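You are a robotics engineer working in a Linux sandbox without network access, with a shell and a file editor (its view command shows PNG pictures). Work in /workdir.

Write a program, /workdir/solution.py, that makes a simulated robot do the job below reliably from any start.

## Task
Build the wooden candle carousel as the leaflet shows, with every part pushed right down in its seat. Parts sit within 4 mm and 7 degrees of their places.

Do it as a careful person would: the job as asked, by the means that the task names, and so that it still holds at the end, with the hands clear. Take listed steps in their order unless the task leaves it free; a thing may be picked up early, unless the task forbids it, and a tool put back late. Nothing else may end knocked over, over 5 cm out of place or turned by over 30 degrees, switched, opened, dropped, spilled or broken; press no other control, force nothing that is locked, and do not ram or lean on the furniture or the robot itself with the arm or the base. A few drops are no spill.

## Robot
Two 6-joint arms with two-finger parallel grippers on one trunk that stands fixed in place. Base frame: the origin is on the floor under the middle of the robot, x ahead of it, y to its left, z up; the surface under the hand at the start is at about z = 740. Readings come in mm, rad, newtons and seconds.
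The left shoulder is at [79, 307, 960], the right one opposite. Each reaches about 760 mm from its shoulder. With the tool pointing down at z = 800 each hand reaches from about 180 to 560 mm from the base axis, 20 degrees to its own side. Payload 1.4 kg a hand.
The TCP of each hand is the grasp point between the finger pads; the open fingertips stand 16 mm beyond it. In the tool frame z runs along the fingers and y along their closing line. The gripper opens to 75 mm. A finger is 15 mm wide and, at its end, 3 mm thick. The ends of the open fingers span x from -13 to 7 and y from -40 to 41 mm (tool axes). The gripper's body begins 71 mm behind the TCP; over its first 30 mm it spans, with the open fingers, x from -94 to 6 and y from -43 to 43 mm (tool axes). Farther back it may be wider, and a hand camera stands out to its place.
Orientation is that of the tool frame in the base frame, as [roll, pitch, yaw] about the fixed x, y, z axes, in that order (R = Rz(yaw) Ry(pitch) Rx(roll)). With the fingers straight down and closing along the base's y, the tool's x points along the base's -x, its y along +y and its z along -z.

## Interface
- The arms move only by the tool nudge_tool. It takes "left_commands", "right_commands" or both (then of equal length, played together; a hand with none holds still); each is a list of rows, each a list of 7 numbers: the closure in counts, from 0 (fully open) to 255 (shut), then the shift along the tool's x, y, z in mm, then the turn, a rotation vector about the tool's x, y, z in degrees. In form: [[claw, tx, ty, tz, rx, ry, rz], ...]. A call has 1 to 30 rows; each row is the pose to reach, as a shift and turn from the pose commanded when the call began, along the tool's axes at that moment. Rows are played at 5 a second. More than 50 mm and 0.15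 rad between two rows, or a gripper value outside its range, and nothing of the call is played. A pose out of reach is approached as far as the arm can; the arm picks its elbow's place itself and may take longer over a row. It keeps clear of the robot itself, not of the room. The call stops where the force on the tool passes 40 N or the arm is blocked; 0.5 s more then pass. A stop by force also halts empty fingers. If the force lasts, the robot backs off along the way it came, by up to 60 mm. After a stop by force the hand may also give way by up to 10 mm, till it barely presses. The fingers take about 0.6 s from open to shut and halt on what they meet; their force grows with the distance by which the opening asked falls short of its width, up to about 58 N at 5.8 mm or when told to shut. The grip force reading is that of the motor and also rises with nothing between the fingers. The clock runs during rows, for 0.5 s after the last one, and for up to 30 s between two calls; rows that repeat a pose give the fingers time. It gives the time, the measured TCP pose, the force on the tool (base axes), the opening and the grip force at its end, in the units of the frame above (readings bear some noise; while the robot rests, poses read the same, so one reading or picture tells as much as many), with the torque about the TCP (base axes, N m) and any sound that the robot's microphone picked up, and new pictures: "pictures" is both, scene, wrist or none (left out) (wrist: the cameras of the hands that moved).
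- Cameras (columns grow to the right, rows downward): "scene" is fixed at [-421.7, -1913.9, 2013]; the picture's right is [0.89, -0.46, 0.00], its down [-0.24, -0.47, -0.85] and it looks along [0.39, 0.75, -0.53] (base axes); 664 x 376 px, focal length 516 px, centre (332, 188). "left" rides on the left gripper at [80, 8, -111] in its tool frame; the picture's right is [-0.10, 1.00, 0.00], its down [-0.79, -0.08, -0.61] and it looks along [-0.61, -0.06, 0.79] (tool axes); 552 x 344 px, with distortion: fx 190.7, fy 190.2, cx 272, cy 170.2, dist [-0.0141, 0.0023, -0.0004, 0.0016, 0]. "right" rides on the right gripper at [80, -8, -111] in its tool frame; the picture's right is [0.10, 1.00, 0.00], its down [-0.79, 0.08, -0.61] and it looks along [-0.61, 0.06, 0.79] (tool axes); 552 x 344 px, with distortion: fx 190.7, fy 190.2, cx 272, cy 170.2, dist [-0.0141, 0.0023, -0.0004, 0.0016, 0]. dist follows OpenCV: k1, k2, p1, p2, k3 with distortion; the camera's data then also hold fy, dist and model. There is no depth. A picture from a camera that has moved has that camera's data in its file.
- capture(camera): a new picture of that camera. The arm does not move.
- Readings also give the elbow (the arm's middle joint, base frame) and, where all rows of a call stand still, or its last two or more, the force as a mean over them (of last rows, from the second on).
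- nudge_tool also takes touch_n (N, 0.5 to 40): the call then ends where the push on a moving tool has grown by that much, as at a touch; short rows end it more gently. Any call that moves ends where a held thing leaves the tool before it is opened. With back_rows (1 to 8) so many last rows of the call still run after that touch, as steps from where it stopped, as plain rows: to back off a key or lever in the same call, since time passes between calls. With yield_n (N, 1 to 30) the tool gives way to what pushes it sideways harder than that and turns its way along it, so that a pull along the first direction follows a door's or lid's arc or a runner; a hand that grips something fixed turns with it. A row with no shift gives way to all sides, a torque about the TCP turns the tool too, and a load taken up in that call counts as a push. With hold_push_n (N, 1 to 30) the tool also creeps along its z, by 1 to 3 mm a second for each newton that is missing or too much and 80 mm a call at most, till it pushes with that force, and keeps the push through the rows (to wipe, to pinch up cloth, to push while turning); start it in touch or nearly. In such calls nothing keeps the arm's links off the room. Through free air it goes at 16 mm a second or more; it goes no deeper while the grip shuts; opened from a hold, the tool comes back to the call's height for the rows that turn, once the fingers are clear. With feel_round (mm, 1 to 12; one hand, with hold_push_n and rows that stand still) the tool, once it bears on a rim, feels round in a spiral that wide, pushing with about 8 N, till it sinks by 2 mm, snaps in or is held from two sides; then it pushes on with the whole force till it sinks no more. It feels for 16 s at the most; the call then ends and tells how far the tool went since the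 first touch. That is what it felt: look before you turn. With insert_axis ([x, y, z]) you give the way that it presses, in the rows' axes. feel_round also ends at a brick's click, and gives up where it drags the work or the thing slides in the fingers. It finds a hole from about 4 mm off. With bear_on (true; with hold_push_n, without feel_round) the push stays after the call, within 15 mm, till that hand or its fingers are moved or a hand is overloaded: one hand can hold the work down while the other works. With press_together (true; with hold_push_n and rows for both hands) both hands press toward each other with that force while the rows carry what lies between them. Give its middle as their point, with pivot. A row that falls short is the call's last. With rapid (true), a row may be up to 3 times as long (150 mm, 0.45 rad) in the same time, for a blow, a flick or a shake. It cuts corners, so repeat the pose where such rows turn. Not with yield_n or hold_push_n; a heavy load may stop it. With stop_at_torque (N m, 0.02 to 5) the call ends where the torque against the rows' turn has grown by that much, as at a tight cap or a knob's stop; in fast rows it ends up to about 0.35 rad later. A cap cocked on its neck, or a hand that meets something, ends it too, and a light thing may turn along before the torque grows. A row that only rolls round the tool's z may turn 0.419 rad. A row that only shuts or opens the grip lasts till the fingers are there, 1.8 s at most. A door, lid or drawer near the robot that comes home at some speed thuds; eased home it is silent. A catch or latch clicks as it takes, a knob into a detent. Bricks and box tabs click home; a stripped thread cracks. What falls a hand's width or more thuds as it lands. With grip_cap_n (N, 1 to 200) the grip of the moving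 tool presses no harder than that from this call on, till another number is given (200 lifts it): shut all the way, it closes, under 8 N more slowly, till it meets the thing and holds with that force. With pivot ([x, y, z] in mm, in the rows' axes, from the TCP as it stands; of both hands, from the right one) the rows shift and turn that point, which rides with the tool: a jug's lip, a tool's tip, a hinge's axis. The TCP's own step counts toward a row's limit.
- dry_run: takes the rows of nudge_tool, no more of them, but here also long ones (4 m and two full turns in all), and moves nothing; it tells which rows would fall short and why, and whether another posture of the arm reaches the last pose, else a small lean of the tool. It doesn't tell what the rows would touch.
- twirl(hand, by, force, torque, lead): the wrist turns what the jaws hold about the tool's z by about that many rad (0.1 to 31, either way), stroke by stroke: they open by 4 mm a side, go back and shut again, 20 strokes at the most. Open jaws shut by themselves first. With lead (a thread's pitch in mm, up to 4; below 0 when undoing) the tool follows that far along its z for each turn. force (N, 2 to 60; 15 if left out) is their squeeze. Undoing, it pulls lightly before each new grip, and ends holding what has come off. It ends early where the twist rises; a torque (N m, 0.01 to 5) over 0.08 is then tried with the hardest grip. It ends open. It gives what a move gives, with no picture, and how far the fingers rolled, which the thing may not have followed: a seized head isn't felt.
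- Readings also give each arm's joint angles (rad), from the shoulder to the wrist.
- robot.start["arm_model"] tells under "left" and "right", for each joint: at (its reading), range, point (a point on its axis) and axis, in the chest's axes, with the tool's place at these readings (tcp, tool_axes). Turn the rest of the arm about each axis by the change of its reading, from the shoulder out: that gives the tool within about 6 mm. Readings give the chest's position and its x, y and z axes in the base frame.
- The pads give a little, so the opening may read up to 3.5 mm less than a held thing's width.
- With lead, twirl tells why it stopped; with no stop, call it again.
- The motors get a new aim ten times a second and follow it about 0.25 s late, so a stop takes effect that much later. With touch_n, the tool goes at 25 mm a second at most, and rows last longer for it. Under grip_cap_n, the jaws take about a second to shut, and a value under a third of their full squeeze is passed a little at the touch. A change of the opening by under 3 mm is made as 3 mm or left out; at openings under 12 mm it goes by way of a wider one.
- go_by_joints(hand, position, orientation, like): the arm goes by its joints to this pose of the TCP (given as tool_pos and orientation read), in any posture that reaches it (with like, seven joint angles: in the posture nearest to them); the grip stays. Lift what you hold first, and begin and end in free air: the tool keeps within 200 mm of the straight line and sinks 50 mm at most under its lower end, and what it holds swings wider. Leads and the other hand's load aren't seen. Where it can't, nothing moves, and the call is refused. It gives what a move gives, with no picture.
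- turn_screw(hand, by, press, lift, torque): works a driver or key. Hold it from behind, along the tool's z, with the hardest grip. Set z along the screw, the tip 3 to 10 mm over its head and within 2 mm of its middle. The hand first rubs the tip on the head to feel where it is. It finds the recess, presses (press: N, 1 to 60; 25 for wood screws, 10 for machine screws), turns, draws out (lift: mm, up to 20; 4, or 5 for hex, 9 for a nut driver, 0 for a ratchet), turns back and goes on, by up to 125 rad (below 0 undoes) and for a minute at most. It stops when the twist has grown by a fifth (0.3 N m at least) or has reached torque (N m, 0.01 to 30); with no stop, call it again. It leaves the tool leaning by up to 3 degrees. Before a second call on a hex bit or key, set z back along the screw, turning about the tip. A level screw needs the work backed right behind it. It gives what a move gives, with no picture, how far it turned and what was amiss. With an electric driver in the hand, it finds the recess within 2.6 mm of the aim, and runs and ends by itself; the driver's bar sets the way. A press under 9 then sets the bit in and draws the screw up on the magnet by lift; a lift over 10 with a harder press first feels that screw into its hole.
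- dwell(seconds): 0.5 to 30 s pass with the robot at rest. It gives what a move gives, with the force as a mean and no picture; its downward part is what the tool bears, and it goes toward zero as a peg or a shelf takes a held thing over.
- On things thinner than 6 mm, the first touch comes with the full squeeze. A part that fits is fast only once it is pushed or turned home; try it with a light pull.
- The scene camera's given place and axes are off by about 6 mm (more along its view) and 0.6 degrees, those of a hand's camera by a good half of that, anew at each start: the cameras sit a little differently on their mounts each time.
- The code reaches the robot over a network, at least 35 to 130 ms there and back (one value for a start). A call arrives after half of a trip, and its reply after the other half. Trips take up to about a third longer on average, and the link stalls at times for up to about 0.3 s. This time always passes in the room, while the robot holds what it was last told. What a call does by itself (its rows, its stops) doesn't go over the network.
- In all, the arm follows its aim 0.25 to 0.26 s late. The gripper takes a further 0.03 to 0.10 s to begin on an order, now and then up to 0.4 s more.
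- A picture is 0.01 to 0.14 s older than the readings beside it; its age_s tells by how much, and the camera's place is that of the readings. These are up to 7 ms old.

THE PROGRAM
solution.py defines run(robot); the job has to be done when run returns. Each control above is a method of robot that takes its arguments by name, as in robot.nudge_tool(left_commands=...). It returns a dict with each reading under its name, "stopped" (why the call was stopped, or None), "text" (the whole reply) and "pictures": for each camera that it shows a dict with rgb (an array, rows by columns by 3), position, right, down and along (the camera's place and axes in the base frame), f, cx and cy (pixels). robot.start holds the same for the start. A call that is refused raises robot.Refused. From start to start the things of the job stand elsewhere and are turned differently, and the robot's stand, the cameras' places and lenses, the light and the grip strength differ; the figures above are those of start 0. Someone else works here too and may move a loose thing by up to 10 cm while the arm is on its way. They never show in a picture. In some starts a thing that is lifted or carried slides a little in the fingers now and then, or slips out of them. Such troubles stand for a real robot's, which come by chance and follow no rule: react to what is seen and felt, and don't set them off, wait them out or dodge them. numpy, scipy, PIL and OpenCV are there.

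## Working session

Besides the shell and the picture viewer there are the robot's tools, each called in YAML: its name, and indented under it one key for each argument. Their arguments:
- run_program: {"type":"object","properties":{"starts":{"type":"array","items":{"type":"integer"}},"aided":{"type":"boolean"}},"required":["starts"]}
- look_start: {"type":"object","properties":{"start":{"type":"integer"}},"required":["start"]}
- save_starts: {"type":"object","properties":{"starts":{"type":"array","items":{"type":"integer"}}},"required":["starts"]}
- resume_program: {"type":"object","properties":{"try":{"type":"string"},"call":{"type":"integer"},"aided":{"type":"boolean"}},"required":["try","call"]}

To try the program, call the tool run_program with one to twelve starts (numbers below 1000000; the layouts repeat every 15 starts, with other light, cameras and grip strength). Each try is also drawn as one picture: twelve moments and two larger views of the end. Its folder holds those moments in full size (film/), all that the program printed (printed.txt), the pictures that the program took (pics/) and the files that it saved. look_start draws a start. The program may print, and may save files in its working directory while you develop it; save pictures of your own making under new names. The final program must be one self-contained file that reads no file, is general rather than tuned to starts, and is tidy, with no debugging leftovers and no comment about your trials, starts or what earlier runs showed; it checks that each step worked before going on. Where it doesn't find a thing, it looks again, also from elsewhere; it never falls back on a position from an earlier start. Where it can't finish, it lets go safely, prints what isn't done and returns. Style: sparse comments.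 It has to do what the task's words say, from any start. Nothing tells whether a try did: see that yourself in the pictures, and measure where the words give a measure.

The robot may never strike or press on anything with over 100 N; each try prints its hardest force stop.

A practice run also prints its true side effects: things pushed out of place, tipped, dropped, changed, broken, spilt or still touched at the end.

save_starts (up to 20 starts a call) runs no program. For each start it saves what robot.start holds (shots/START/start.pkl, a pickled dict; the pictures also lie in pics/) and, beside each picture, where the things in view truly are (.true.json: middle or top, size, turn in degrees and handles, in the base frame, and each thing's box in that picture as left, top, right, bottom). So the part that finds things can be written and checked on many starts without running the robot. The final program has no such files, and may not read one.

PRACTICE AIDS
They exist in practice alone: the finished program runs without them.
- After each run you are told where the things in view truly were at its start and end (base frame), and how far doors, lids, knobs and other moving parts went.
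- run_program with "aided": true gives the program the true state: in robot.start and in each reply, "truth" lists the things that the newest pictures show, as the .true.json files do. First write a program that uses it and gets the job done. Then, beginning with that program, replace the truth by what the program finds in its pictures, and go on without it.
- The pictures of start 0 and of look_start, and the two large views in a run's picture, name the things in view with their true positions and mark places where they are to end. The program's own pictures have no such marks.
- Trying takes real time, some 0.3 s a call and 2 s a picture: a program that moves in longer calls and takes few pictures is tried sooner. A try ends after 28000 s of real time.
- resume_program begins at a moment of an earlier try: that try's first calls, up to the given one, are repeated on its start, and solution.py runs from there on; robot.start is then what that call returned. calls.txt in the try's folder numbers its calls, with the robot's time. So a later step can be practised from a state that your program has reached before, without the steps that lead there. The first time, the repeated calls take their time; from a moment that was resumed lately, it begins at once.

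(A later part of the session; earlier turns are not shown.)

```bash
cd /workdir && cat src/15_parts.py src/20_view.py src/30_calib.py src/35_fit.py
```

```text
# ---------------------------------------------------------------- the kit

def slab(x, y, height, corner):
    cuts = (0, corner), (0.3 * corner, 0.3 * corner), (corner, 0)
    return Block([(sx * (x - a), sy * (y - b), z) for sx in (-1, 1) for sy in (-1, 1) for a, b in cuts for z in (0, height)])


def spokes(count, radius, z):
    return [turn(UP, 2 * np.pi * k / count) @ pose([radius, 0, z]) for k in range(count)]


def beads(z):
    """The turned ring between two necks of a pillar."""
    return [Round([(9, z - 6), (7, z - 3)]), Round([(7, z - 3), (9, z), (7, z + 3)]), Round([(7, z + 3), (8.7, z + 8)])]


class Part(Shape):
    """A shape of the kit. It looks the same in so many turns about z (0 for a round one)."""

    def __init__(self, name, turns, solids, holes=()):
        super().__init__(solids, holes)
        self.name, self.turns = name, turns


CUPS = [pose([x, y, 30.5]) for x in (-49.5, 49.5) for y in (-58, 58)]
PILLAR_HOLES, TREE_HOLES, VANE_HOLES = spokes(2, 78, 20), spokes(3, 34, 8.5), spokes(6, 21, 14.7)
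BOARD_HOLES = [pose([48 * k - 120, -13, 24.5]) for k in range(6)]
BLADE = pose([0, 0, 7.35]) @ turn(EX, 30 * DEG)

BASE = Part("base", 2, [Round([(98, 0), (98, 20)]), Round([(8.9, 20), (8.9, 35.5)])]
            + [Round([(10, 20), (10, 30.5)], at=c[:2, 3]) for c in CUPS],
            [round_hole([0, 0, 35.5], 4.2)] + [round_hole(h[:3, 3], 6) for h in PILLAR_HOLES]
            + [round_hole(c[:3, 3], 7.4) for c in CUPS])
SPINDLE = Part("spindle", 0, [Round([(3.9, 0), (3.9, 186), (2.7, 189)]), Round([(8.9, 34.7), (8.9, 38.8)])])
TURNTABLE = Part("turntable", 3, [Round([(50, 0), (50, 8.5)], WHITE), Round([(11.9, 8.5), (11.9, 27)])],
                 [round_hole([0, 0, 27], 4.2)] + [round_hole(h[:3, 3], 3.4, WHITE) for h in TREE_HOLES])
TREE = Part("tree", 0, [Round([(3.15, 0), (3.15, 8)]), Round([(7.7, 8), (7.7, 13)]), Round([(13, 13), (8, 28.5)], GREEN),
                        Round([(10.6, 28.5), (5.4, 43.7)], GREEN), Round([(7.7, 43.7), (1, 62)], GREEN)])
PILLAR = Part("pillar", 0, [Round([(5.6, 0), (5.6, 14)]), Round([(9, 14), (9, 24)]), *beads(30), Round([(8.7, 38), (8.7, 110)]),
                            *beads(116), Round([(8.9, 124), (8.9, 134.4)]), Round([(4.9, 134.4), (4.9, 149), (3.6, 151)])])
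CANDLE = Part("candle", 0, [Round([(6.85, 0), (6.85, 62), (2.5, 69)], RED)])
CROSSBAR = Part("crossbar", 2, [slab(92, 12, 14, 8)],
                [round_hole([x, 0, 14], r) for x, r in ((-78, 5.3), (0, 4.75), (78, 5.3))])
HUB = Part("hub", 6, [Round([(29, 0), (29, 14.7)], RED), Round([(9, 14.7), (9, 23.7), (4.9, 28)]),
                      Round([(4.9, 28), (6.9, 33.4), (3.7, 39)])], [square_hole(h, 8, RED) for h in VANE_HOLES])
VANE = Part("vane", 1, [box((-3.75, 3.75), (-3.75, 3.75), (-14, 0)), box((-3.75, 45.7), (-4.73, 4.73), (0, 12.7)),
                        Block(apply(BLADE, [(x, s * w, z) for x, w in ((30, 8.1), (84.2, 20.2), (90.2, 13.2))
                                            for s in (-1, 1) for z in (-1.5, 1.5)]))])
BOARD = Part("board", 1, [slab(146, 31, 24.5, 3)], [square_hole(h, 8.5) for h in BOARD_HOLES])
RACK = Part("rack", 1, [slab(126, 52, 24, 3)], [round_hole([x, -30, 24], 3.5) for x in (-52, 0, 52)])
IN_RACK = ([(SPINDLE, pose([0, 30, 4]))] + [(PILLAR, pose([x, 30, 10])) for x in (-52, 52)]
           + [(CANDLE, pose([x, y, 4])) for x in (-104, 104) for y in (-30, 30)])

# ---------------------------------------------------------------- pictures

def ramp(x, low, high):
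    return np.clip((x - low) / (high - low), 0, 1)


def sample(image, uv, how=cv2.INTER_LINEAR):
    shape = uv.shape[:-1]
    flat = uv.reshape(-1, 2).astype(np.float32)
    grid = np.resize(flat, (len(flat) // 512 + 1, 512, 2))
    out = cv2.remap(image, grid, None, how, borderMode=cv2.BORDER_REPLICATE)
    return out.reshape((-1,) + image.shape[2:])[:len(flat)].reshape(shape + image.shape[2:])


class View:
    """A hand camera's picture with the arm's state."""

    def __init__(self, picture, chain, q, play, opening):
        self.chain, self.q, self.play, self.opening = chain, q, play, opening
        self.rgb = np.asarray(picture["rgb"])
        self.lens = np.array([picture["f"], picture.get("fy", picture["f"]), picture["cx"], picture["cy"]])
        self.dist = np.array(picture.get("dist", np.zeros(5)), float)
        self.maps = {}
        self.rest = chain.error[REST].copy()
        self.update()

    def update(self):
        e = self.chain.error.copy()
        e[REST] = self.rest
        self.hand = self.chain.hand(self.q, self.play, e)
        self.camera = self.hand @ self.chain.mount()
        self.eye = self.camera[:3, 3]
        self.focal, self.centre = self.lens[:2] * (1 + e[LENS][0]), self.lens[2:] + e[LENS][1:]

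    def jacobian(self):
        """The camera's shift, turn and lens by the arm's errors."""
        return np.r_[self.chain.error_jacobian(self.q, self.play, True), np.eye(ERRORS)[LENS]]

    def project(self, P):
        X = (P - self.eye) @ self.camera[:3, :3]
        z = np.maximum(X[..., 2], 1e-3)
        x, y = np.clip(X[..., 0] / z, -9, 9), np.clip(X[..., 1] / z, -9, 9)
        k1, k2, p1, p2 = self.dist[:4]
        r2 = np.minimum(x * x + y * y, 6)
        g = 1 + r2 * (k1 + r2 * k2)
        return np.stack([x * g + 2 * p1 * x * y + p2 * (r2 + 2 * x * x),
                         y * g + 2 * p2 * x * y + p1 * (r2 + 2 * y * y)], -1) * self.focal + self.centre

    def rays(self, uv):
        flat = ((np.asarray(uv, float) - self.centre) / self.focal).reshape(-1, 1, 2)
        xy = cv2.undistortPoints(flat, np.eye(3), self.dist).reshape(-1, 2)
        return unit(np.c_[xy, np.ones(len(xy))]) @ self.camera[:3, :3].T

    def on_plane(self, uv, z):
        d = self.rays(uv)
        return self.eye + d * ((z - self.eye[2]) / np.minimum(d[:, 2], -0.02))[:, None]

    def inside(self, uv, margin=2):
        size = np.array(self.rgb.shape[1::-1]) - 1
        return ((uv > margin) & (uv < size - margin)).all(-1)

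    def slopes(self, P, normal):
        """How the picture of P moves along normal with P, and with the camera's shift, turn and lens."""
        uv = self.project(P)
        g = np.stack([((self.project(P + 0.01 * e) - uv) * normal).sum(-1) / 0.01 for e in np.eye(3)], -1)
        return g, np.c_[-g, np.cross(g, P - self.eye), ((uv - self.centre) * normal).sum(-1), normal]

    def hand_bodies(self):
        return hand_bodies(self.hand, self.opening)[:3]

    def clear_of_hand(self):
        uv = np.stack(np.meshgrid(np.arange(0, self.rgb.shape[1], 4), np.arange(0, self.rgb.shape[0], 4)), -1)
        hidden = hides(self.hand_bodies(), self.eye, self.eye + 300 * self.rays(uv.reshape(-1, 2)), 3)
        mask = cv2.resize((~hidden).reshape(uv.shape[:2]).astype(np.uint8), self.rgb.shape[1::-1])
        return cv2.erode(mask, np.ones((11, 11)))

    def colours(self):
        """How much each pixel looks like wood, red, green, white and bare table."""
        image = cv2.GaussianBlur(self.rgb.astype(np.float32), (0, 0), 0.7)
        uv = np.stack(np.meshgrid(np.arange(4, image.shape[1], 8), np.arange(4, image.shape[0], 8)), -1)
        ground, seen = self.on_plane(uv.reshape(-1, 2), TABLE), sample(image, uv)
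        plain = (abs(ground[:, 0] - 430) < 330) & ~hides(self.hand_bodies(), self.eye, ground, 3)
        tint = np.ptp(seen, axis=2) / (seen.mean(2) + 10) + ~plain.reshape(uv.shape[:2])
        plain = tint <= np.clip(np.quantile(tint[tint < 1], 0.6) if (tint < 1).any() else 0, 0.1, 0.2)
        table = np.clip(np.median(seen[plain], 0), 30, 170) if plain.any() else np.full(3, 90)
        level = shine = seen.mean(2) / table.mean()
        for limit in (9, 1.35, 1.2, 1.15, 1.15):
            weight = (plain & (level < limit * shine)).astype(np.float32)
            shine = ((cv2.GaussianBlur(level * weight, (0, 0), 5) + 0.01) / (cv2.GaussianBlur(weight, (0, 0), 5) + 0.01))
        r, g, b = np.moveaxis((image + 6) / (table + 6), -1, 0)
        light = (r + g + b) / 3
        red = ramp((r - 2 * g + b) / light, 0.25, 0.6) * ramp((r - g) / light, 0.25, 0.5)
        green = ramp((g - np.maximum(r, b)) / light, 0.06, 0.2)
        bright = ramp(light / cv2.resize(np.clip(shine, 0.9, 1.9), light.shape[::-1]), 1.35, 1.7)
        bright = np.maximum(bright, ramp(image.min(2), 215, 245))
        warm = ramp((r - b) / light, 0.1, 0.26)
        wood = np.maximum(warm * (1 - red) * (1 - green) * ramp((g - b) / light, -0.02, 0.06), bright * 0.8)
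        white = bright * (1 - ramp((r - b) / light, 0.2, 0.4))
        bare = (1 - ramp(np.maximum(abs(r - b), abs(g - (r + b) / 2)) / light, 0.08, 0.22)) * (1 - bright)
        return (np.dstack([wood, red, green, white, bare]) * 255).astype(np.uint8)

    def edge_map(self, blur):
        """Strength and doubled direction of the edges, as two numbers a pixel."""
        if blur not in self.maps:
            self.maps[blur] = cv2.GaussianBlur(self.edges(), (0, 0), blur) * np.hypot(1, 0.7 * blur)
        return self.maps[blur]

    def edges(self):
        image = cv2.GaussianBlur(self.rgb.astype(np.float32), (0, 0), 0.6)
        gx, gy = (cv2.Scharr(image, -1, *d) / 32 for d in ((1, 0), (0, 1)))
        xx, yy, xy = (gx * gx).sum(2), (gy * gy).sum(2), (gx * gy).sum(2)
        return np.dstack([xx - yy, 2 * xy]) / (xx + yy + (0.1 * image.mean(2) + 6) ** 2)[..., None]

# ---------------------------------------------------------------- calibration

def features(view):
    """SIFT features of the picture and of its view from above: pixels, descriptors, is it bare table."""
    grey = np.log(view.rgb.mean(2, dtype=np.float32) + 8)
    free = view.clear_of_hand()
    smooth = cv2.GaussianBlur(view.rgb.astype(np.float32), (0, 0), 1.5)
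    tint = (smooth.max(2) - smooth.min(2)) / (smooth.max(2) + 10)
    bare = cv2.erode((tint < 0.2).astype(np.uint8), np.ones((15, 15)))
    ground = np.stack(np.meshgrid(np.arange(120, 900, 1.3), np.arange(-480, 480, 1.3) + view.eye[1], TABLE), -1)[:, :, 0]
    upright = np.stack(np.meshgrid(np.arange(0, grey.shape[1] - 1, 0.6), np.arange(0, grey.shape[0] - 1, 0.6)), -1)
    found = []
    for grid in (upright, view.project(ground)):
        grid = grid.astype(np.float32)
        image = sample(grey, grid)
        detail = cv2.GaussianBlur(image, (0, 0), 1.0) - cv2.GaussianBlur(image, (0, 0), 10)
        detail /= np.sqrt(cv2.GaussianBlur(detail ** 2, (0, 0), 10) + 0.02 ** 2)
        mask = sample(free, grid) * view.inside(grid, 5)
        keys, marks = cv2.SIFT_create(1500, contrastThreshold=0.03).detectAndCompute(
            np.clip(128 + 50 * detail, 0, 255).astype(np.uint8), mask.astype(np.uint8))
        if len(keys) < 5:
            found.append(None)
            continue
        uv = sample(grid, np.array([k.pt for k in keys]) - 0.25).astype(float)
        found.append((uv, np.sqrt(marks / marks.sum(1, keepdims=True)), sample(bare, uv) > 0))
    return found


def matches(views):
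    found = [features(v) for v in views]
    pairs = []
    for i, j in itertools.combinations(range(len(views)), 2):
        rows = []
        for a, b in zip(found[i], found[j]):
            if a and b:
                alike = a[1] @ b[1].T
                best, each = alike.argmax(1), np.arange(len(alike))
                mutual, first = alike.argmax(0)[best] == each, 1 - alike[each, best]
                alike[each, best] = 0
                k = np.nonzero(mutual & (first < 0.6 * (1 - alike.max(1))))[0]
                rows.append(np.c_[a[0][k], b[0][best[k]], a[2][k] & b[2][best[k]]])
        if rows and sum(map(len, rows)) >= 12:
            pairs.append((i, j, np.concatenate(rows)))
    return pairs


def pair_terms(a, b, rows, scale):
    """Robust normal equations that two views' common points give for the two cameras."""
    da, db, gap = a.rays(rows[:, :2]), b.rays(rows[:, 2:4]), b.eye - a.eye
    c = (da * db).sum(1)
    sa = np.clip((da @ gap - c * (db @ gap)) / np.maximum(1 - c * c, 1e-4), 100, 1200)
    sb = np.clip((c * (da @ gap) - db @ gap) / np.maximum(1 - c * c, 1e-4), 100, 1200)
    P = (a.eye + da * sa[:, None] + b.eye + db * sb[:, None]) / 2
    by_point, by_camera, r = np.zeros((len(P), 4, 3)), np.zeros((len(P), 4, 18)), np.zeros((len(P), 4))
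    for k, v in enumerate((a, b)):
        r[:, 2 * k:2 * k + 2] = v.project(P) - rows[:, 2 * k:2 * k + 2]
        for m in range(2):
            by_point[:, 2 * k + m], by_camera[:, 2 * k + m, 9 * k:9 * k + 9] = v.slopes(P, np.eye(2)[[m] * len(P)])
    U, S, Vt = np.linalg.svd(by_point)
    across = U[:, :, 3]
    upward = np.einsum("nik,nk->ni", U[:, :, :3], Vt[:, :, 2] / np.maximum(S, 1e-4))
    spread = norm(upward)
    miss = (across * r).sum(1)
    high = (P[:, 2] - TABLE - (upward * r).sum(1)) / spread
    weight = (1 + (miss / scale) ** 2) ** -2 * (sa > 100) * (sb > 100)
    flat = weight * (1 + (high / scale) ** 2) ** -2 * rows[:, 4] * (P[:, 0] < 680) * (abs(P[:, 2] - TABLE) < 40 * scale)
    J = np.r_[np.einsum("ni,nij->nj", across, by_camera), -np.einsum("ni,nij->nj", upward / spread[:, None], by_camera)]
    w = np.r_[weight, flat] / 0.6 ** 2
    return J.T @ (J * w[:, None]), J.T @ (w * np.r_[miss, high]), weight.sum(), flat.sum()


def calibrate(chains, views):
    """Fits both arms' errors to the points that the views have in common. Gives their covariance."""
    pairs = matches(views)
    n = 2 * ERRORS + 6 * len(views)
    prior = np.r_[ERROR_SPREAD, ERROR_SPREAD, np.tile(ERROR_SPREAD[REST], len(views))] ** -2.0
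    for scale in (40, 25, 16, 10, 6, 4, 3, 2, 1.5, 1.2, 1.2, 1.2):
        H, g, M = np.zeros((9 * len(views),) * 2), np.zeros(9 * len(views)), np.zeros((9 * len(views), n))
        agreed = np.zeros((len(views), 2))
        for i, j, rows in pairs:
            k = np.r_[9 * i:9 * i + 9, 9 * j:9 * j + 9]
            Hk, gk, *counts = pair_terms(views[i], views[j], rows, scale)
            H[np.ix_(k, k)] += Hk
            g[k] += gk
            agreed[[i, j]] += counts
        for i, v in enumerate(views):
            J, first = v.jacobian(), SIDES.index(v.chain.side) * ERRORS
            M[9 * i:9 * i + 9, first:first + REST.start] = J[:, :REST.start]
            M[9 * i:9 * i + 9, 2 * ERRORS + 6 * i:2 * ERRORS + 6 * i + 6] = J[:, REST]
        now = np.concatenate([c.error - ERROR_MEAN for c in chains] + [v.rest for v in views])
        unit_scale = prior ** -0.5
        covariance = np.linalg.inv((M * unit_scale).T @ H @ (M * unit_scale) + np.eye(n)) * np.outer(unit_scale, unit_scale)
        step = -covariance @ (M.T @ g + prior * now)
        for chain, d in zip(chains, step[:2 * ERRORS].reshape(2, -1)):
            chain.error += d
        for v, d in zip(views, step[2 * ERRORS:].reshape(-1, 6)):
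            v.rest += d
            v.update()
    return covariance[:2 * ERRORS, :2 * ERRORS], agreed



# ---------------------------------------------------------------- fitting shapes to pictures

STEPS = np.arange(-5, 5.1, 0.5)
PICTURE_SPREAD = np.array([0.15, 0.15, 0.3])  # px: shift and swelling of one thing in one picture


class Outline:
    """The edges of a placed shape that a view shows, with the picture's edges near them."""

    def __init__(self, view, shape, T, others, spacing=2.5):
        eye = apply(inv(T), view.eye)
        rows = shape.outline(eye)
        P = apply(T, rows[:, :3])
        uv = view.project(P)
        along, out = (view.project(P + 0.1 * rows[:, k:k + 3] @ T[:3, :3].T) - uv for k in (3, 6))
        normal = unit(along[:, ::-1] * [1, -1])
        normal *= np.where((normal * out).sum(1) < 0, -1, 1)[:, None]
        k = np.nonzero(view.inside(uv, 5))[0]
        k = k[~shape.hides(eye, rows[k, :3])]
        k = k[np.unique(np.floor(np.c_[uv[k] / spacing, normal[k] * 1.4 + 0.5]) @ [1, 1e3, 1e6, 1e7], return_index=True)[1]]
        k = k[~hides(others, view.eye, P[k], 0.7) & ~hides(view.hand_bodies(), view.eye, P[k], 1.2)]
        self.view, self.P, self.uv, self.normal = view, P[k], uv[k], normal[k]
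        self.colour, self.kind = rows[k, 9].astype(int), rows[k, 10].astype(int)

    def measure(self):
        """Finds, along each normal, where the picture's edges lie and how well they suit."""
        grid = self.uv[:, None] + STEPS[:, None] * self.normal[:, None]
        along = 0.7 * self.normal[:, None, ::-1] * [1, -1]
        image = self.view.rgb.astype(np.float32)
        profile = sum(sample(image, grid + s * along, cv2.INTER_CUBIC) for s in (-1, 0, 1)) / 3
        change = profile[:, 2:] - profile[:, :-2]
        steep = norm(change)
        before, here, after = steep[:, :-2], steep[:, 1:-1], steep[:, 2:]
        self.places = STEPS[2:-2] + 0.25 * (after - before) / np.maximum(2 * here - before - after, 1e-6)
        self.merit = ((here > before) & (here >= after)) * here ** 2 / (here ** 2 + (0.08 * profile[:, 2:-2].mean(2) + 5) ** 2)
        inner = sample(self.view.colours, grid[:, 2:-2] - 1.5 * self.normal[:, None]) / 255
        own = np.take_along_axis(inner, self.colour[:, None, None], 2)[..., 0]
        darker = change[:, 1:-1].sum(2) < 0
        kind = self.kind[:, None]
        self.merit *= (0.25 + 0.75 * own) * np.where(kind == 1, darker, np.where(kind == 2, 0.5, 1))

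    def nearest(self, shift, scale):
        weight = self.merit * (1 + ((self.places - shift[:, None]) / scale) ** 2) ** -2
        best, each = weight.argmax(1), np.arange(len(weight))
        return self.places[each, best], weight[each, best]


def align(shapes, expected, guesses, views, others, spread, rounds=2):
    """Fits the shapes' places and the cameras to the edges, from the guesses on.

    spread is the covariance of the shapes' twists (6 each) and the cameras' (9 each). Gives the
    places, the normal equations of these unknowns and, for each shape and view, how many edge
    points were looked for and how many found.
    """
    n, places = len(spread), list(guesses)
    change = np.zeros(n)
    for turn_ in range(rounds):
        terms = []
        for (i, shape), (j, view) in itertools.product(enumerate(shapes), enumerate(views)):
            around = others + [body for k, body in enumerate(zip(shapes, places)) if k != i]
            o = Outline(view, shape, places[i], around)
            if len(o.P) < 6:
                continue
            o.measure()
            g, by_camera = view.slopes(o.P, o.normal)
            J = np.c_[g, np.cross(o.P - places[i][:3, 3], g), by_camera, o.normal, o.kind != 2]
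            change[6 * i:6 * i + 6] = offset(places[i], expected[i])
            columns = np.r_[6 * i + np.arange(6), 6 * len(shapes) + 9 * j + np.arange(9)]
            terms.append((i, j, o, J, columns, J[:, :6] @ change[6 * i:6 * i + 6], np.zeros(3)))
        for scale in (3, 2.2, 1.6, 1.2, 1, 0.9)[3 * bool(turn_):]:
            H, g, seen = np.zeros((n, n)), np.zeros(n), np.zeros((len(shapes), len(views), 2))
            for i, j, o, J, columns, made, blur in terms:
                place, weight = o.nearest(J @ np.r_[change[columns], blur] - made, scale)
                seen[i, j] = (o.kind < 2).sum(), weight[o.kind < 2].sum()
                weight = weight / 0.5 ** 2
                Hk, gk = J.T @ (J * weight[:, None]), J.T @ (weight * (place + made))
                loose = np.linalg.inv(Hk[15:, 15:] + np.diag(PICTURE_SPREAD ** -2))
                blur[:] = loose @ (gk[15:] - Hk[15:, :15] @ change[columns])
                H[np.ix_(columns, columns)] += Hk[:15, :15] - Hk[:15, 15:] @ loose @ Hk[15:, :15]
                g[columns] += gk[:15] - Hk[:15, 15:] @ loose @ gk[15:]
            change = spread @ np.linalg.solve(np.eye(n) + H @ spread, g)
        places = [moved(T, change[6 * i:6 * i + 6]) for i, T in enumerate(expected)]
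    return places, H, g, seen


def likeness(outlines, T, trials, blur):
    """How well the pictures suit each of the trial places, for outlines that were drawn at T."""
    total, count = np.zeros(len(trials)), 1e-3
    for o in outlines:
        uv = o.view.project(apply(trials @ inv(T), o.P))
        nx, ny = o.normal.T
        edge = sample(o.view.edge_map(blur), uv)
        edge = np.maximum(edge[..., 0] * (nx * nx - ny * ny) + edge[..., 1] * 2 * nx * ny, 0)
        inner = sample(o.view.colours, uv - 1.3 * o.normal) / 255
        own = np.take_along_axis(inner, o.colour[None, :, None], 2)[..., 0]
        total += ((edge * (0.4 + 0.6 * own) + 0.25 * (own - inner[..., 4])) * (o.kind < 2)).sum(1)
        count += (o.kind < 2).sum()
    return total / count
```

```bash
cd /workdir && cat src/40_world.py src/45_room.py dev/lib2.py
```

```text
# ---------------------------------------------------------------- what is where

ON_TABLE = np.array([4, 4, 0.3, 0.002, 0.002, 0.08])
PICTURE_AGE = np.array([0.05] * 3 + [3e-4] * 3 + [1e-4, 0.03, 0.03])


def carried(by):
    """The twist of a point that lies at this offset from the origin of a twisted body."""
    return np.block([[np.eye(3), -skew(by)], [np.zeros((3, 3)), np.eye(3)]])


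class Thing:
    """A part and its place in its holder: the table (None), a hand or another thing."""

    def __init__(self, part, local, holder, first):
        self.part, self.local, self.holder, self.columns = part, local, holder, slice(first, first + 6)
        self.seat = None

    @property
    def place(self):
        return self.local if self.holder is None else self.holder.place @ self.local

    @property
    def body(self):
        return self.part, self.place

    @property
    def middle(self):
        return apply(self.place, self.part.middle)

    def rides_on(self, other):
        return self is other or self.holder is other or (isinstance(self.holder, Thing) and self.holder.rides_on(other))


class World:
    """A Kalman filter over both arms' errors and the places of all things."""

    def __init__(self, arms, covariance):
        self.arms, self.P, self.things = arms, covariance, []
        self.postures = [arm.q for arm in arms]
        self.clutter = np.zeros((0, 3))

    def add(self, part, local, spread, holder=None):
        self.things.append(Thing(part, local, holder, len(self.P)))
        self.P = np.pad(self.P, (0, 6))
        self.loosen(self.things[-1], spread)
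        return self.things[-1]

    def all(self, part):
        return [t for t in self.things if t.part is part]

    def bodies(self, but=()):
        return [t.body for t in self.things if t not in but]

    def loosen(self, thing, spread, about=None):
        """Lets the thing have shifted and turned by so much, along its holder's axes."""
        A = carried(np.zeros(3) if about is None else -thing.local[:3, :3] @ about) * spread
        self.P[thing.columns, thing.columns] += A @ A.T

    def put(self, thing, local, spread, holder=None):
        thing.local, thing.holder = local, holder
        self.P[thing.columns], self.P[:, thing.columns] = 0, 0
        self.loosen(thing, spread)

    def refresh(self):
        """What was left over of an arm's errors fades as its posture changes."""
        for k, arm in enumerate(self.arms):
            change = norm(arm.q - self.postures[k])
            if change > 0.002:
                kept, rows = 0.92 * np.exp(-(change / 0.4) ** 2), np.arange(REST.start, REST.stop) + k * ERRORS
                arm.error[REST] *= kept
                self.P[rows] *= kept
                self.P[:, rows] *= kept
                self.P[rows, rows] += (1 - kept ** 2) * ERROR_SPREAD[REST] ** 2
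                self.postures[k] = arm.q

    def jacobian(self, node):
        J = np.zeros((6, len(self.P)))
        if isinstance(node, Thing):
            outer = np.eye(4) if node.holder is None else node.holder.place
            J = carried(outer[:3, :3] @ node.local[:3, 3]) @ self.jacobian(node.holder)
            J[:, node.columns] += np.kron(np.eye(2), outer[:3, :3])
        elif node is not None:
            J[:, self.arms.index(node) * ERRORS + np.arange(ERRORS)] = node.error_jacobian(node.q, node.play, False)
        return J

    def relative(self, thing, holder):
        """The thing's place in the holder's frame, and its Jacobian."""
        outer = np.eye(4) if holder is None else holder.place
        J = self.jacobian(thing) - carried(thing.place[:3, 3] - outer[:3, 3]) @ self.jacobian(holder)
        return inv(outer) @ thing.place, np.kron(np.eye(2), outer[:3, :3].T) @ J

    def doubt(self, thing, holder=None, at=np.zeros(3)):
        """Standard deviations of a point of the thing and of its turn, in the holder's frame."""
        self.refresh()
        local, J = self.relative(thing, holder)
        J = carried(local[:3, :3] @ at) @ J
        return np.sqrt(np.maximum(np.diag(J @ self.P @ J.T), 0))

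    def hand_over(self, thing, holder):
        self.refresh()
        thing.local, J = self.relative(thing, holder)
        thing.holder = holder
        self.P[thing.columns] = J @ self.P
        self.P[:, thing.columns] = self.P @ J.T

    def update(self, M, H, g, noise=0):
        """Takes in normal equations about M times the state."""
        PM = self.P @ M.T
        gain = np.linalg.solve((np.eye(len(M)) + H @ (M @ PM + noise)).T, PM.T).T
        step = gain @ g
        self.P -= gain @ H @ PM.T
        self.P = (self.P + self.P.T) / 2
        for k, arm in enumerate(self.arms):
            arm.error += step[k * ERRORS:(k + 1) * ERRORS]
        for thing in self.things:
            thing.local = moved(thing.local, step[thing.columns])

    def pin(self, thing, holder, local, spread):
        """Takes in that the thing lies at this place in the holder's frame."""
        self.refresh()
        now, J = self.relative(thing, holder)
        weights = np.asarray(spread, float) ** -2
        self.update(J, np.diag(weights), weights * offset(local, now))

    def fit(self, things, views, guesses=None):
        """Fits things to views without taking the result in."""
        self.refresh()
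        rows, noise = [self.jacobian(t) for t in things], np.zeros((6 * len(things) + 9 * len(views),) * 2)
        for j, view in enumerate(views):
            current = norm(view.q - view.chain.q) < 0.002
            if current:
                view.rest = view.chain.error[REST].copy()
            view.update()
            J, k = view.jacobian(), slice(6 * len(things) + 9 * j, 6 * len(things) + 9 * j + 9)
            noise[k, k] = np.diag(PICTURE_AGE ** 2)
            if not current:
                noise[k, k] += (J[:, REST] * ERROR_SPREAD[REST] ** 2) @ J[:, REST].T
                J[:, REST] = 0
            first = self.arms.index(view.chain) * ERRORS
            rows.append(np.pad(J, ((0, 0), (first, len(self.P) - first - ERRORS))))
        M, expected = np.concatenate(rows), [t.place for t in things]
        places, H, g, seen = align([t.part for t in things], expected, guesses or expected, views,
                                   self.bodies(things), M @ self.P @ M.T + noise)
        return places, seen, (M, H, g, noise)

# ---------------------------------------------------------------- free room

def ball(centre, radius):
    return Round([(0.6 * radius, -radius), (radius, -0.4 * radius), (radius, 0.4 * radius), (0.6 * radius, radius)]).corners + centre


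BODY = Shape([box((-95, 6.5), (-43, 43), (-92, -62)), box((-97, -60), (-25, 25), (-111, -90)),
              Round([(30, -205), (30, -90)], at=(-45, 0)), box((-20, 70), (-12, 12), (-129, -119)), Block(CAMERA.corners[:8])])
BODY_TIPS = np.concatenate([CAMERA.corners[:8], PALM.corners[:8], ring(30, 20) * 30 + [-45, 0, -205]])
CHEST = Shape([box((-60, 125), (-380, 380), (860, 935))])


def segment_gap(a, b, P):
    d = (b - a)[:, None]
    t = np.clip(((P - a[:, None]) * d).sum(-1) / np.maximum((d * d).sum(-1), 1e-9), 0, 1)
    return norm(P - a[:, None] - t[..., None] * d).min(1, initial=999)


def links(arm, Q):
    """The arm between its elbow and its hand as rods: two ends and a radius."""
    P, axes, T = arm.frames(Q)
    across = axes[..., 3, :] * 15
    return [(P[..., 2, :], P[..., 3, :], 45), (P[..., 3, :] - across, P[..., 3, :] + across, 42),
            (P[..., 3, :], apply(T, arm.wrist) + axes[..., 4, :] * -65, 38)]


def arm_cloud(arm):
    rods = links(arm, arm.q) + [(*arm.frames(arm.q)[0][1:3], 50)]
    cloud = [ball(p, r)[::5] for a, b, r in rods for p in between(a, b, 25)]
    return np.concatenate(cloud + [apply(T, thinned(shape.surface, 8)) for shape, T in hand_bodies(arm.place, arm.opening)])


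def near_box(P, corners, margin):
    return P[((P > corners.min(0) - margin) & (P < corners.max(0) + margin)).all(1)]


def least_gap(shape, T, P, opening=None):
    """For each place of the shape, the least gap to the points. With opening, of a pair of fingers."""
    least = np.full(len(T), FAR)
    for k in range(0, len(T), 16):
        some = T[k:k + 16]
        centres = apply(some, shape.middle * [1, opening is None, 1])
        near = near_box(P, centres, shape.radius + FAR + (opening or 0) / 2)
        if len(near):
            back = inv(some).astype(np.float32)
            X = near @ back[:, :3, :3].swapaxes(1, 2) + back[:, None, :3, 3]
            if opening is not None:
                X[..., 1] = abs(X[..., 1]) - opening / 2
            least[k:k + 16] = shape.gap(X).min(1)
    return least


class Room:
    """What an arm has to keep clear of, as points."""

    def __init__(self, world, arm, but=(), extra=(), spacing=2.5):
        self.arm = arm
        bodies = [t.body for t in world.things if t not in but and t.holder is not arm] + list(extra)
        self.points = np.concatenate([apply(T, coarse(shape, spacing)) for shape, T in bodies]
                                     + [world.clutter, arm_cloud(arm.other)]).astype(np.float32)
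        self.sparse = thinned(self.points[self.points[:, 2] > TABLE + 15], 14)

    def around(self, centre, radius):
        nearby = copy.copy(self)
        nearby.points = self.points[norm(self.points - centre) < radius]
        nearby.sparse = self.sparse[norm(self.sparse - centre) < radius + 250]
        return nearby

    def fingers(self, T, opening):
        tips = np.concatenate([FINGER.corners * [1, s, 1] + [0, s * opening / 2, 0] for s in (-1, 1)])
        return np.minimum(least_gap(FINGER, T, self.points, opening), apply(T, tips)[..., 2].min(-1) - TABLE)

    def body(self, T):
        tips = apply(T, BODY_TIPS)
        return np.min([least_gap(BODY, T, self.points), tips[..., 2].min(-1) - TABLE, CHEST.gap(tips).min(-1)], 0)

    def links(self, Q):
        gaps = [np.minimum(segment_gap(a, b, self.sparse), np.minimum(a, b)[:, 2] - TABLE) - r for a, b, r in links(self.arm, Q)]
        a, b, r = links(self.arm, Q)[2]
        return np.min(gaps + [CHEST.distance(a) - r, CHEST.distance(b) - r], 0)

    def load(self, part, T):
        return np.minimum(least_gap(part, T, self.points), apply(T, part.corners)[..., 2].min(-1) - TABLE)

    def gaps(self, Q, opening, held=None):
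        """The least gap of the arm, its hand and what it holds, at each of these motor angles."""
        T = self.arm.hand(Q)
        gaps = [self.fingers(T, opening), self.body(T), self.links(Q)]
        return np.min(gaps + ([self.load(held.part, T @ held.local)] if held else []), 0)

    def way(self, start, goal, opening, held, rng, margin=22):
        """Corners of a free way between two postures. Near its ends it may be as tight as they are."""
        arm, ends = self.arm, np.array([start, goal])
        tight, spots = self.gaps(ends, opening, held), arm.fk(ends)

        def free(a, b):
            Q = np.linspace(a, b, int(abs(b - a).max() / 0.03) + 2)
            for some in (Q[3::6], Q):
                if len(some):
                    T = arm.fk(some)
                    away = norm(offset(T[:, None], spots) * [1, 1, 1, 100, 100, 100])
                    need = np.minimum((np.minimum(tight - 2, 6) + 0.12 * away).min(1), margin)
                    if (T[:, 2, 3] > 1200).any() or (self.gaps(some, opening, held) < need).any():
                        return False
            return True

        if free(start, goal):
            return [start, goal]
        trees = [[start]], [[goal]]
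        for k in range(160):
            grown, other = trees[k % 2], trees[1 - k % 2]
            chain = grown[rng.integers(len(grown)) if k > 12 else 0]
            far = arm.fk(chain[-1] + rng.uniform(0, 0.1 + 0.6 * (k > 5)) * (other[0][0] - chain[-1]))
            inward = unit((arm.points[0] - far[:3, 3]) * [1, 1, 0])
            far = moved(far, np.r_[UP * rng.uniform(30, 200) + inward * rng.uniform(0, 120) * (k % 4 > 1), 0, 0, 0]
                        + rng.normal(size=6) * [1, 1, 0, 0.01, 0.01, 0.01] * min(k, 40))
            q, room = arm.ik(far)
            if room < 0.05 or not free(chain[-1], q):
                continue
            grown.append(chain + [q])
            for rest in sorted(other, key=lambda c: norm(c[-1] - q) + norm(np.diff(c, axis=0)).sum())[:3]:
                if free(q, rest[-1]):
                    corners = grown[-1] + rest[::-1]
                    return shortened(corners[::-1] if k % 2 else corners, free)
        return None


def shortened(corners, free):
    k = 1
    while k < len(corners) - 1:
        if free(corners[k - 1], corners[k + 1]):
            del corners[k]
        else:
            k += 1
    return corners


@functools.cache
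def coarse(shape, spacing):
    return thinned(shape.surface, spacing * (1.6 if shape.radius > 95 else 1))
exec(open('/workdir/dev/dims.py').read())
sys.path.insert(0,'/workdir/dev'); from truths import truths
NAMES={'carousel base':BASE,'crossbar':CROSSBAR,'green tree':TREE,'red hub':HUB,'white turntable':TURNTABLE,'spindle':SPINDLE,'turned pillar':PILLAR,'vane':VANE}
def arms_of(robot,err=None):
    A=[Arm(robot,s) for s in SIDES]; A[0].other,A[1].other=A[1],A[0]
    if err:
        for a in A: a.error=pickle.load(open(err,'rb'))[a.side].copy()
    return A
def held_by(w,a): return next((t for t in w.things if t.holder is a),None)
def travel(w,a,q,step=32):
    c=Room(w,a,spacing=5).way(a.q,q,a.opening,held_by(w,a),rng)
    if c is None: print('no way'); return False
    a.move(a.path(c,step)); return True
def viewpoint(w,a,X,az,el,dist,n=20000,sa=.2):
    az=az*DEG+rng.normal(0,sa,n); e=el*DEG+rng.normal(0,.1,n); d=dist*rng.uniform(1,2.2,n); az0=np.median(az)
    ray=np.c_[np.cos(az)*np.cos(e),np.sin(az)*np.cos(e),-np.sin(e)]
    T=turn(UP,az+rng.normal(0,.35,n))@turn(EY,np.pi-rng.uniform(-.5,1.4,n))@turn(EX,rng.normal(0,.3,n))@turn(UP,rng.normal(0,.4,n))
    T[:,:3,3]=X-ray*d[:,None]-(T[:,:3,:3]@a.mount()[:3,3])
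    Y=apply(inv(T@a.mount()),X); u,v=Y[:,0]/Y[:,2],Y[:,1]/Y[:,2]
    q,room=a.solve(T); ok=(Y[:,2]>0)&(room>0.12)&(abs(u)<.8)&(v<-.2)&(v>-.6)
    cost=d/dist+3*abs(e-el*DEG)+abs(az-az0)+abs(u)*.3+abs(v+.4); k=np.nonzero(ok)[0]; k=k[np.argsort(cost[k])][:600]; R=Room(w,a,spacing=5)
    for i in range(0,len(k),32):
        g=R.gaps(q[k[i:i+32]],a.opening,held_by(w,a))>20
        if g.any(): return q[k[i:i+32]][g][0]
PICS=[]
def observe(w,things,V,tag=None):
    places,seen,eq=w.fit(things,V); before=[t.place for t in things]; w.update(*eq)
    for v in V:
        if norm(v.q-v.chain.q)<.002: v.rest=v.chain.error[REST].copy()
        v.update()
    if tag:
        print(tag,' '.join(f'{t.part.name[:4]} {s[:,1].sum()/max(s[:,0].sum(),1):.2f} d{norm(offset(t.place,b)[:3]):.1f},{norm(offset(t.place,b)[3:])*57:.1f}' for t,s,b in zip(things,seen,before)))
        for k,v in enumerate(V): cv2.imwrite(f'o{len(PICS):02d}_{tag}.png',overlay(v,[t.body for t in things],w.bodies(things),size=500)); PICS.append(tag)
def dump(w,name='w.pkl'):
    pickle.dump(dict(P=w.P,clutter=w.clutter,arms=[{k:getattr(a,k) for k in('error','q','aim','play','bias','claw')} for a in w.arms],things=[(t.part.name,t.local,None if t.holder is None else t.holder.side if hasattr(t.holder,'side') else w.things.index(t.holder)) for t in w.things]),open(name,'wb'))
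def restore(robot,name,moved_=True):
    D=pickle.load(open(name,'rb')); A=arms_of(robot); w=World(A,D['P']); w.clutter=D['clutter']
    for a,d in zip(A,D['arms']):
        for k,x in d.items():
            if moved_ or k=='error': setattr(a,k,x)
    parts={p.name:p for p in (BASE,SPINDLE,TURNTABLE,TREE,PILLAR,CANDLE,CROSSBAR,HUB,VANE,BOARD,RACK)}
    for i,(n,l,h) in enumerate(D['things']): w.things.append(Thing(parts[n],l,None,2*ERRORS+6*i))
    for t,(n,l,h) in zip(w.things,D['things']): t.holder=None if h is None else A[SIDES.index(h)] if isinstance(h,str) else w.things[h]
    w.postures=[a.q for a in A]
    return w
def resumed(robot,name,n=7):
    st=pickle.load(open(f'/workdir/shots/{n}/start.pkl','rb'))
    for k in ('arm_model','chest position'): robot.start[k]=st[k]
    w=restore(robot,name)
    for a in w.arms:
        if abs(a.motor_angles(robot.start)-a.q).max()>.003: print('resume mismatch',a.side,a.motor_angles(robot.start)-a.q)
    return w
def sync(a):
    T=a.fk(a.q); r=a.robot.go_by_joints(hand=a.side,position=T[:3,3].tolist(),orientation=Rotation.from_matrix(T[:3,:3]).as_euler('xyz').tolist())
    a.aim=a.q.copy(); a.read(r); a.other.read(r)
def choose(w,a,t,seat,points,tilts,opening,pad=(0,0,0),back=35,lift=0,free_yaw=True,but=(),heads=None,minroom=.12):
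    R=Room(w,a,but=[t]); Ro=Room(w,a,but=[x for x in w.things if x is not t]); best=[]
    az=lambda p: np.arctan2(*(p[:2]-a.points[0,:2])[::-1])
    G=np.array([pose(apply(t.place,p))@aimed(h,ti*DEG)@pose(-np.array(pad,float)) for p in points for ti in tilts for h in (az(t.place[:3,3])+np.arange(-60,61,10)*DEG if heads is None else heads)])
    q,room=a.solve(G); G,q=G[room>minroom],q[room>minroom]
    sc=np.min([R.fingers(G,opening)+8,R.fingers(G@pose([0,0,-back]),opening)+8,R.body(G),Ro.body(G)+4,R.links(q),np.full(len(G),20)],0)-5*abs(q[:,4]-np.pi/2)-2*abs(q[:,5]); k=np.argsort(-sc)[:40]
    for T,s in zip(G[k],sc[k]):
        g=inv(t.place)@T; S=(np.reshape(seat,(-1,1,4,4))@turn(UP,np.arange(0,360,10 if free_yaw is True else free_yaw)*DEG)).reshape(-1,4,4); q,room=a.solve(S@g); room=np.minimum(room,a.solve(shifted(S,UP*lift)@g)[1]); S,q,room=S[room>minroom],q[room>minroom],room[room>minroom]
        if len(S):
            s2=np.min([R.fingers(S@g,opening)+8,R.body(S@g),R.links(q),np.full(len(S),s),np.full(len(S),16)],0)+10*np.minimum(room,.5)-3*abs(q[:,4]-np.pi/2)-abs(q[:,5]); j=s2.argmax(); best.append((s2[j],g,S[j],s))
    best.sort(key=lambda b:-b[0]); assert best,'no grasp'; print('grasp score',round(best[0][0],1),round(best[0][3],1),best[0][1][:3,3],'tilt',round(np.arccos(-(t.place@best[0][1])[2,2])/DEG)); return best[0][1:3]
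def settle(a,T,tol=1.2,point=np.zeros(3),n=3):
    for k in range(n):
        a.move(a.line(T,12))
        if norm(apply(a.place,point)-apply(T,point))<tol: break
def pick(w,a,t,g,opening,lift,force=40,back=35,see=()):
    a.grip(opening); travel(w,a,a.solve(t.place@g@pose([0,0,-back]),2)[0]); w.loosen(t,[1,1,0,0,0,.02*bool(t.part.turns)]); observe(w,[t,*see],[a.view()],'pre')
    a.move(a.line(t.place@g,12)); a.home_in(np.zeros(3),(t.place@g)[:3,3],0,.6); print('at grasp',offset(inv(t.place)@a.place,g)*[1,1,1,57,57,57]); a.grip(0,force,6); print('width',a.opening,a.reply[a.side+'_grasp_force'])
    w.hand_over(t,a); mid=apply(t.local,g[:3,3]); t.local=shifted(t.local,[0,-mid[1],0]); w.loosen(t,[1,.3,1,.03,.03,.03],g[:3,3])
    a.move(a.line(shifted(a.place,UP*lift),10)); observe(w,[t],[a.view()],'held'); print('in hand',offset(inv(t.local),g)*[1,1,1,57,57,57])
def rel(w,t,b,tag='',rim=None,u=None,tip=np.zeros(3)):
    L=inv(b.place if rim is None else pose(apply(rim,tip),np.array([u,np.cross(UP,u),UP]).T))@t.place@pose(tip); a=t.holder; print(tag,L[:3,3],'lean',L[:2,2]/DEG,*(('Fz',round(force(a),1),'w',a.opening) if isinstance(a,Arm) else ())); return L
def press(a,t,places,forces,tip=np.zeros(3),hold=1):
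    places=list(places)+[places[-1]]*hold; forces=np.array(list(forces)+[forces[-1]]*hold,float)
    Q=a.solve(np.array(places)@inv(t.local),2)[0]
    a.follow(Q,push=([apply(T,tip) for T in places],forces))
def ramp_to(A,B,n): return list(moved(A,np.linspace(0,1,n+1)[1:,None]*offset(B,A)))
def tilted_in(w,a,t,b,rim,u,theta,d,r,depth,err=(0,0,0),Fz=3,Fu=.7,Fend=6,log=True,tip=np.zeros(3),look=(),sg=1):
    """rim: world pose of the thing with its tip at the hole's rim"""
    rim=shifted(rim,err); lean=lambda p,th: moved(rim@pose(tip),np.r_[p,sg*np.cross(UP,u)*th])@pose(-tip); say=(lambda s:rel(w,t,b,'   '+s,rim,u,tip)) if log else (lambda s:0)
    H=lean(-d*u+UP*5,theta); a.move(a.line(H@inv(t.local),12)); C=lean(-d*u,theta)
    if look:
        L0=inv(b.place)@rim; observe(w,[t,b],[x.view() for x in look],'tilt'); rim=b.place@L0; C=lean(-d*u,theta)
    t0=a.reply['time']; m=a.home_in(apply(t.local,tip),apply(C,tip),4,.5); say(f'hover {m:.1f} {a.reply["time"]-t0:.0f}s')
    p=apply(t.place,tip); J=a.jacobian(a.q,p)[2,1]; dq=(apply(C,tip)[2]-.7-p[2])/J; e=np.eye(6)[1]; a.send([a.q-a.bias+e*(dq*k+DRAG[1]) for k in (.5,1,1)]); say('touch')
    D=lean(u*0.5-UP,theta); press(a,t,ramp_to(C,D,4),[-UP*Fz+u*Fu*k/4 for k in range(1,5)],tip); say('slid')
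    E=lean(-UP*3,0); press(a,t,ramp_to(D,E,6),[-UP*Fz+u*Fu*(1-k/6) for k in range(1,7)],tip); say('upright')
    G=lean(-UP*depth,0); n=int(depth/4)+1; press(a,t,ramp_to(E,G,n)+[G]*2,[-UP*Fz]*n+[-UP*Fend]*2,tip); return rel(w,t,b,'  down',rim,u,tip)
def force(a): return np.linalg.lstsq(a.jacobian(a.q)[:3].T/(STIFFNESS*DRAG)[:,None],(a.q-a.aim-a.bias)/DRAG,rcond=None)[0][2]
def release(w,a,t,holder,opening,back=40,spread=(.5,.5,1,.02,.02,.02),look=None):
    a.send([a.q-a.bias]*2); a.grip(opening,None,2); w.hand_over(t,holder); w.loosen(t,spread); a.move(a.line(a.place@pose([0,0,-back]),12)); observe(w,[t,holder],[x.view() for x in look or [a]],'seated'); L=rel(w,t,holder,'SEATED'); print('yaw',np.arctan2(L[1,0],L[0,0])/DEG)
def across(a): return unit(a.place[:3,1]*[1,1,0])
def note(w,name): dump(w,name); print('##',name,max(a.reply['time'] for a in w.arms))
def spin(w,a,handle,z,angle,things,opening=30,tilts=(35,45,55,65)):
    R=Room(w,a,but=[handle]); Ro=Room(w,a,but=[x for x in w.things if x is not handle]); c=apply(handle.place,[0,0,z]); best=(-99,)
    for ti in tilts:
        for h in np.arange(-180,180,10)*DEG:
            T=pose(c)@aimed(h+np.linspace(0,angle,7),ti*DEG); q,room=a.solve(T)
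            if room.min()>.1:
                s=min(R.fingers(T,opening).min()+6,R.body(T).min(),Ro.body(T).min()+4,15)+10*room.min()
                if s>best[0]: best=(s,h,ti)
    s,h,ti=best; T=pose(c)@aimed(h,ti*DEG); print('spin',round(s,1),ti); y0=[t.place for t in things]
    a.grip(opening); travel(w,a,a.solve(T@pose([0,0,-35]),2)[0]); a.move(a.line(T,12)); a.home_in(np.zeros(3),c,0,.6); a.grip(0,15,6)
    a.move(list(a.solve(pose(c)@aimed(h+np.linspace(0,angle,int(abs(angle)/.08)+2),ti*DEG),2)[0])); a.grip(opening,None,2); a.move(a.line(a.place@pose([0,0,-40]),12))
    for t in things: t.local=t.local@turn(UP,angle); w.loosen(t,[0,0,0,.005,.005,.1])
    observe(w,things,[a.view()],'spun'); print('spun',angle/DEG,[round(offset(t.place,b)[5]/DEG,1) for t,b in zip(things,y0)])
_read=Arm.read
def read_(self,reply):
    _read(self,reply); odd=[l for l in reply.get('text','').split('\n') if not l.startswith(('left','right','time','chest')) and l.strip()]
    if odd and self.side=='right' and getattr(self,'said',None)!=odd and self.other:
        self.said=odd; print('REPLY',reply['time'],odd,{k:v for k,v in reply.items() if k not in ('text','pictures','truth') and not k.startswith(('left','right','time','chest'))})
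        print('arm gaps',cKDTree(arm_cloud(self)).query(arm_cloud(self.other))[0].min())
        if STRICT: raise SystemExit
Arm.read=read_; STRICT=True
_move=Arm.move
def move_(self,Q,**k):
    _move(self,Q,**k)
    if abs(self.q-Q[-1]).max()>.05: print('SHORT',self.side,(self.q-Q[-1])*1e3); raise SystemExit
Arm.move=move_
def park(w,a): travel(w,a,a.solve(pose([300,500*a.sign,1030])@aimed(.7*a.sign,.3))[0])
```

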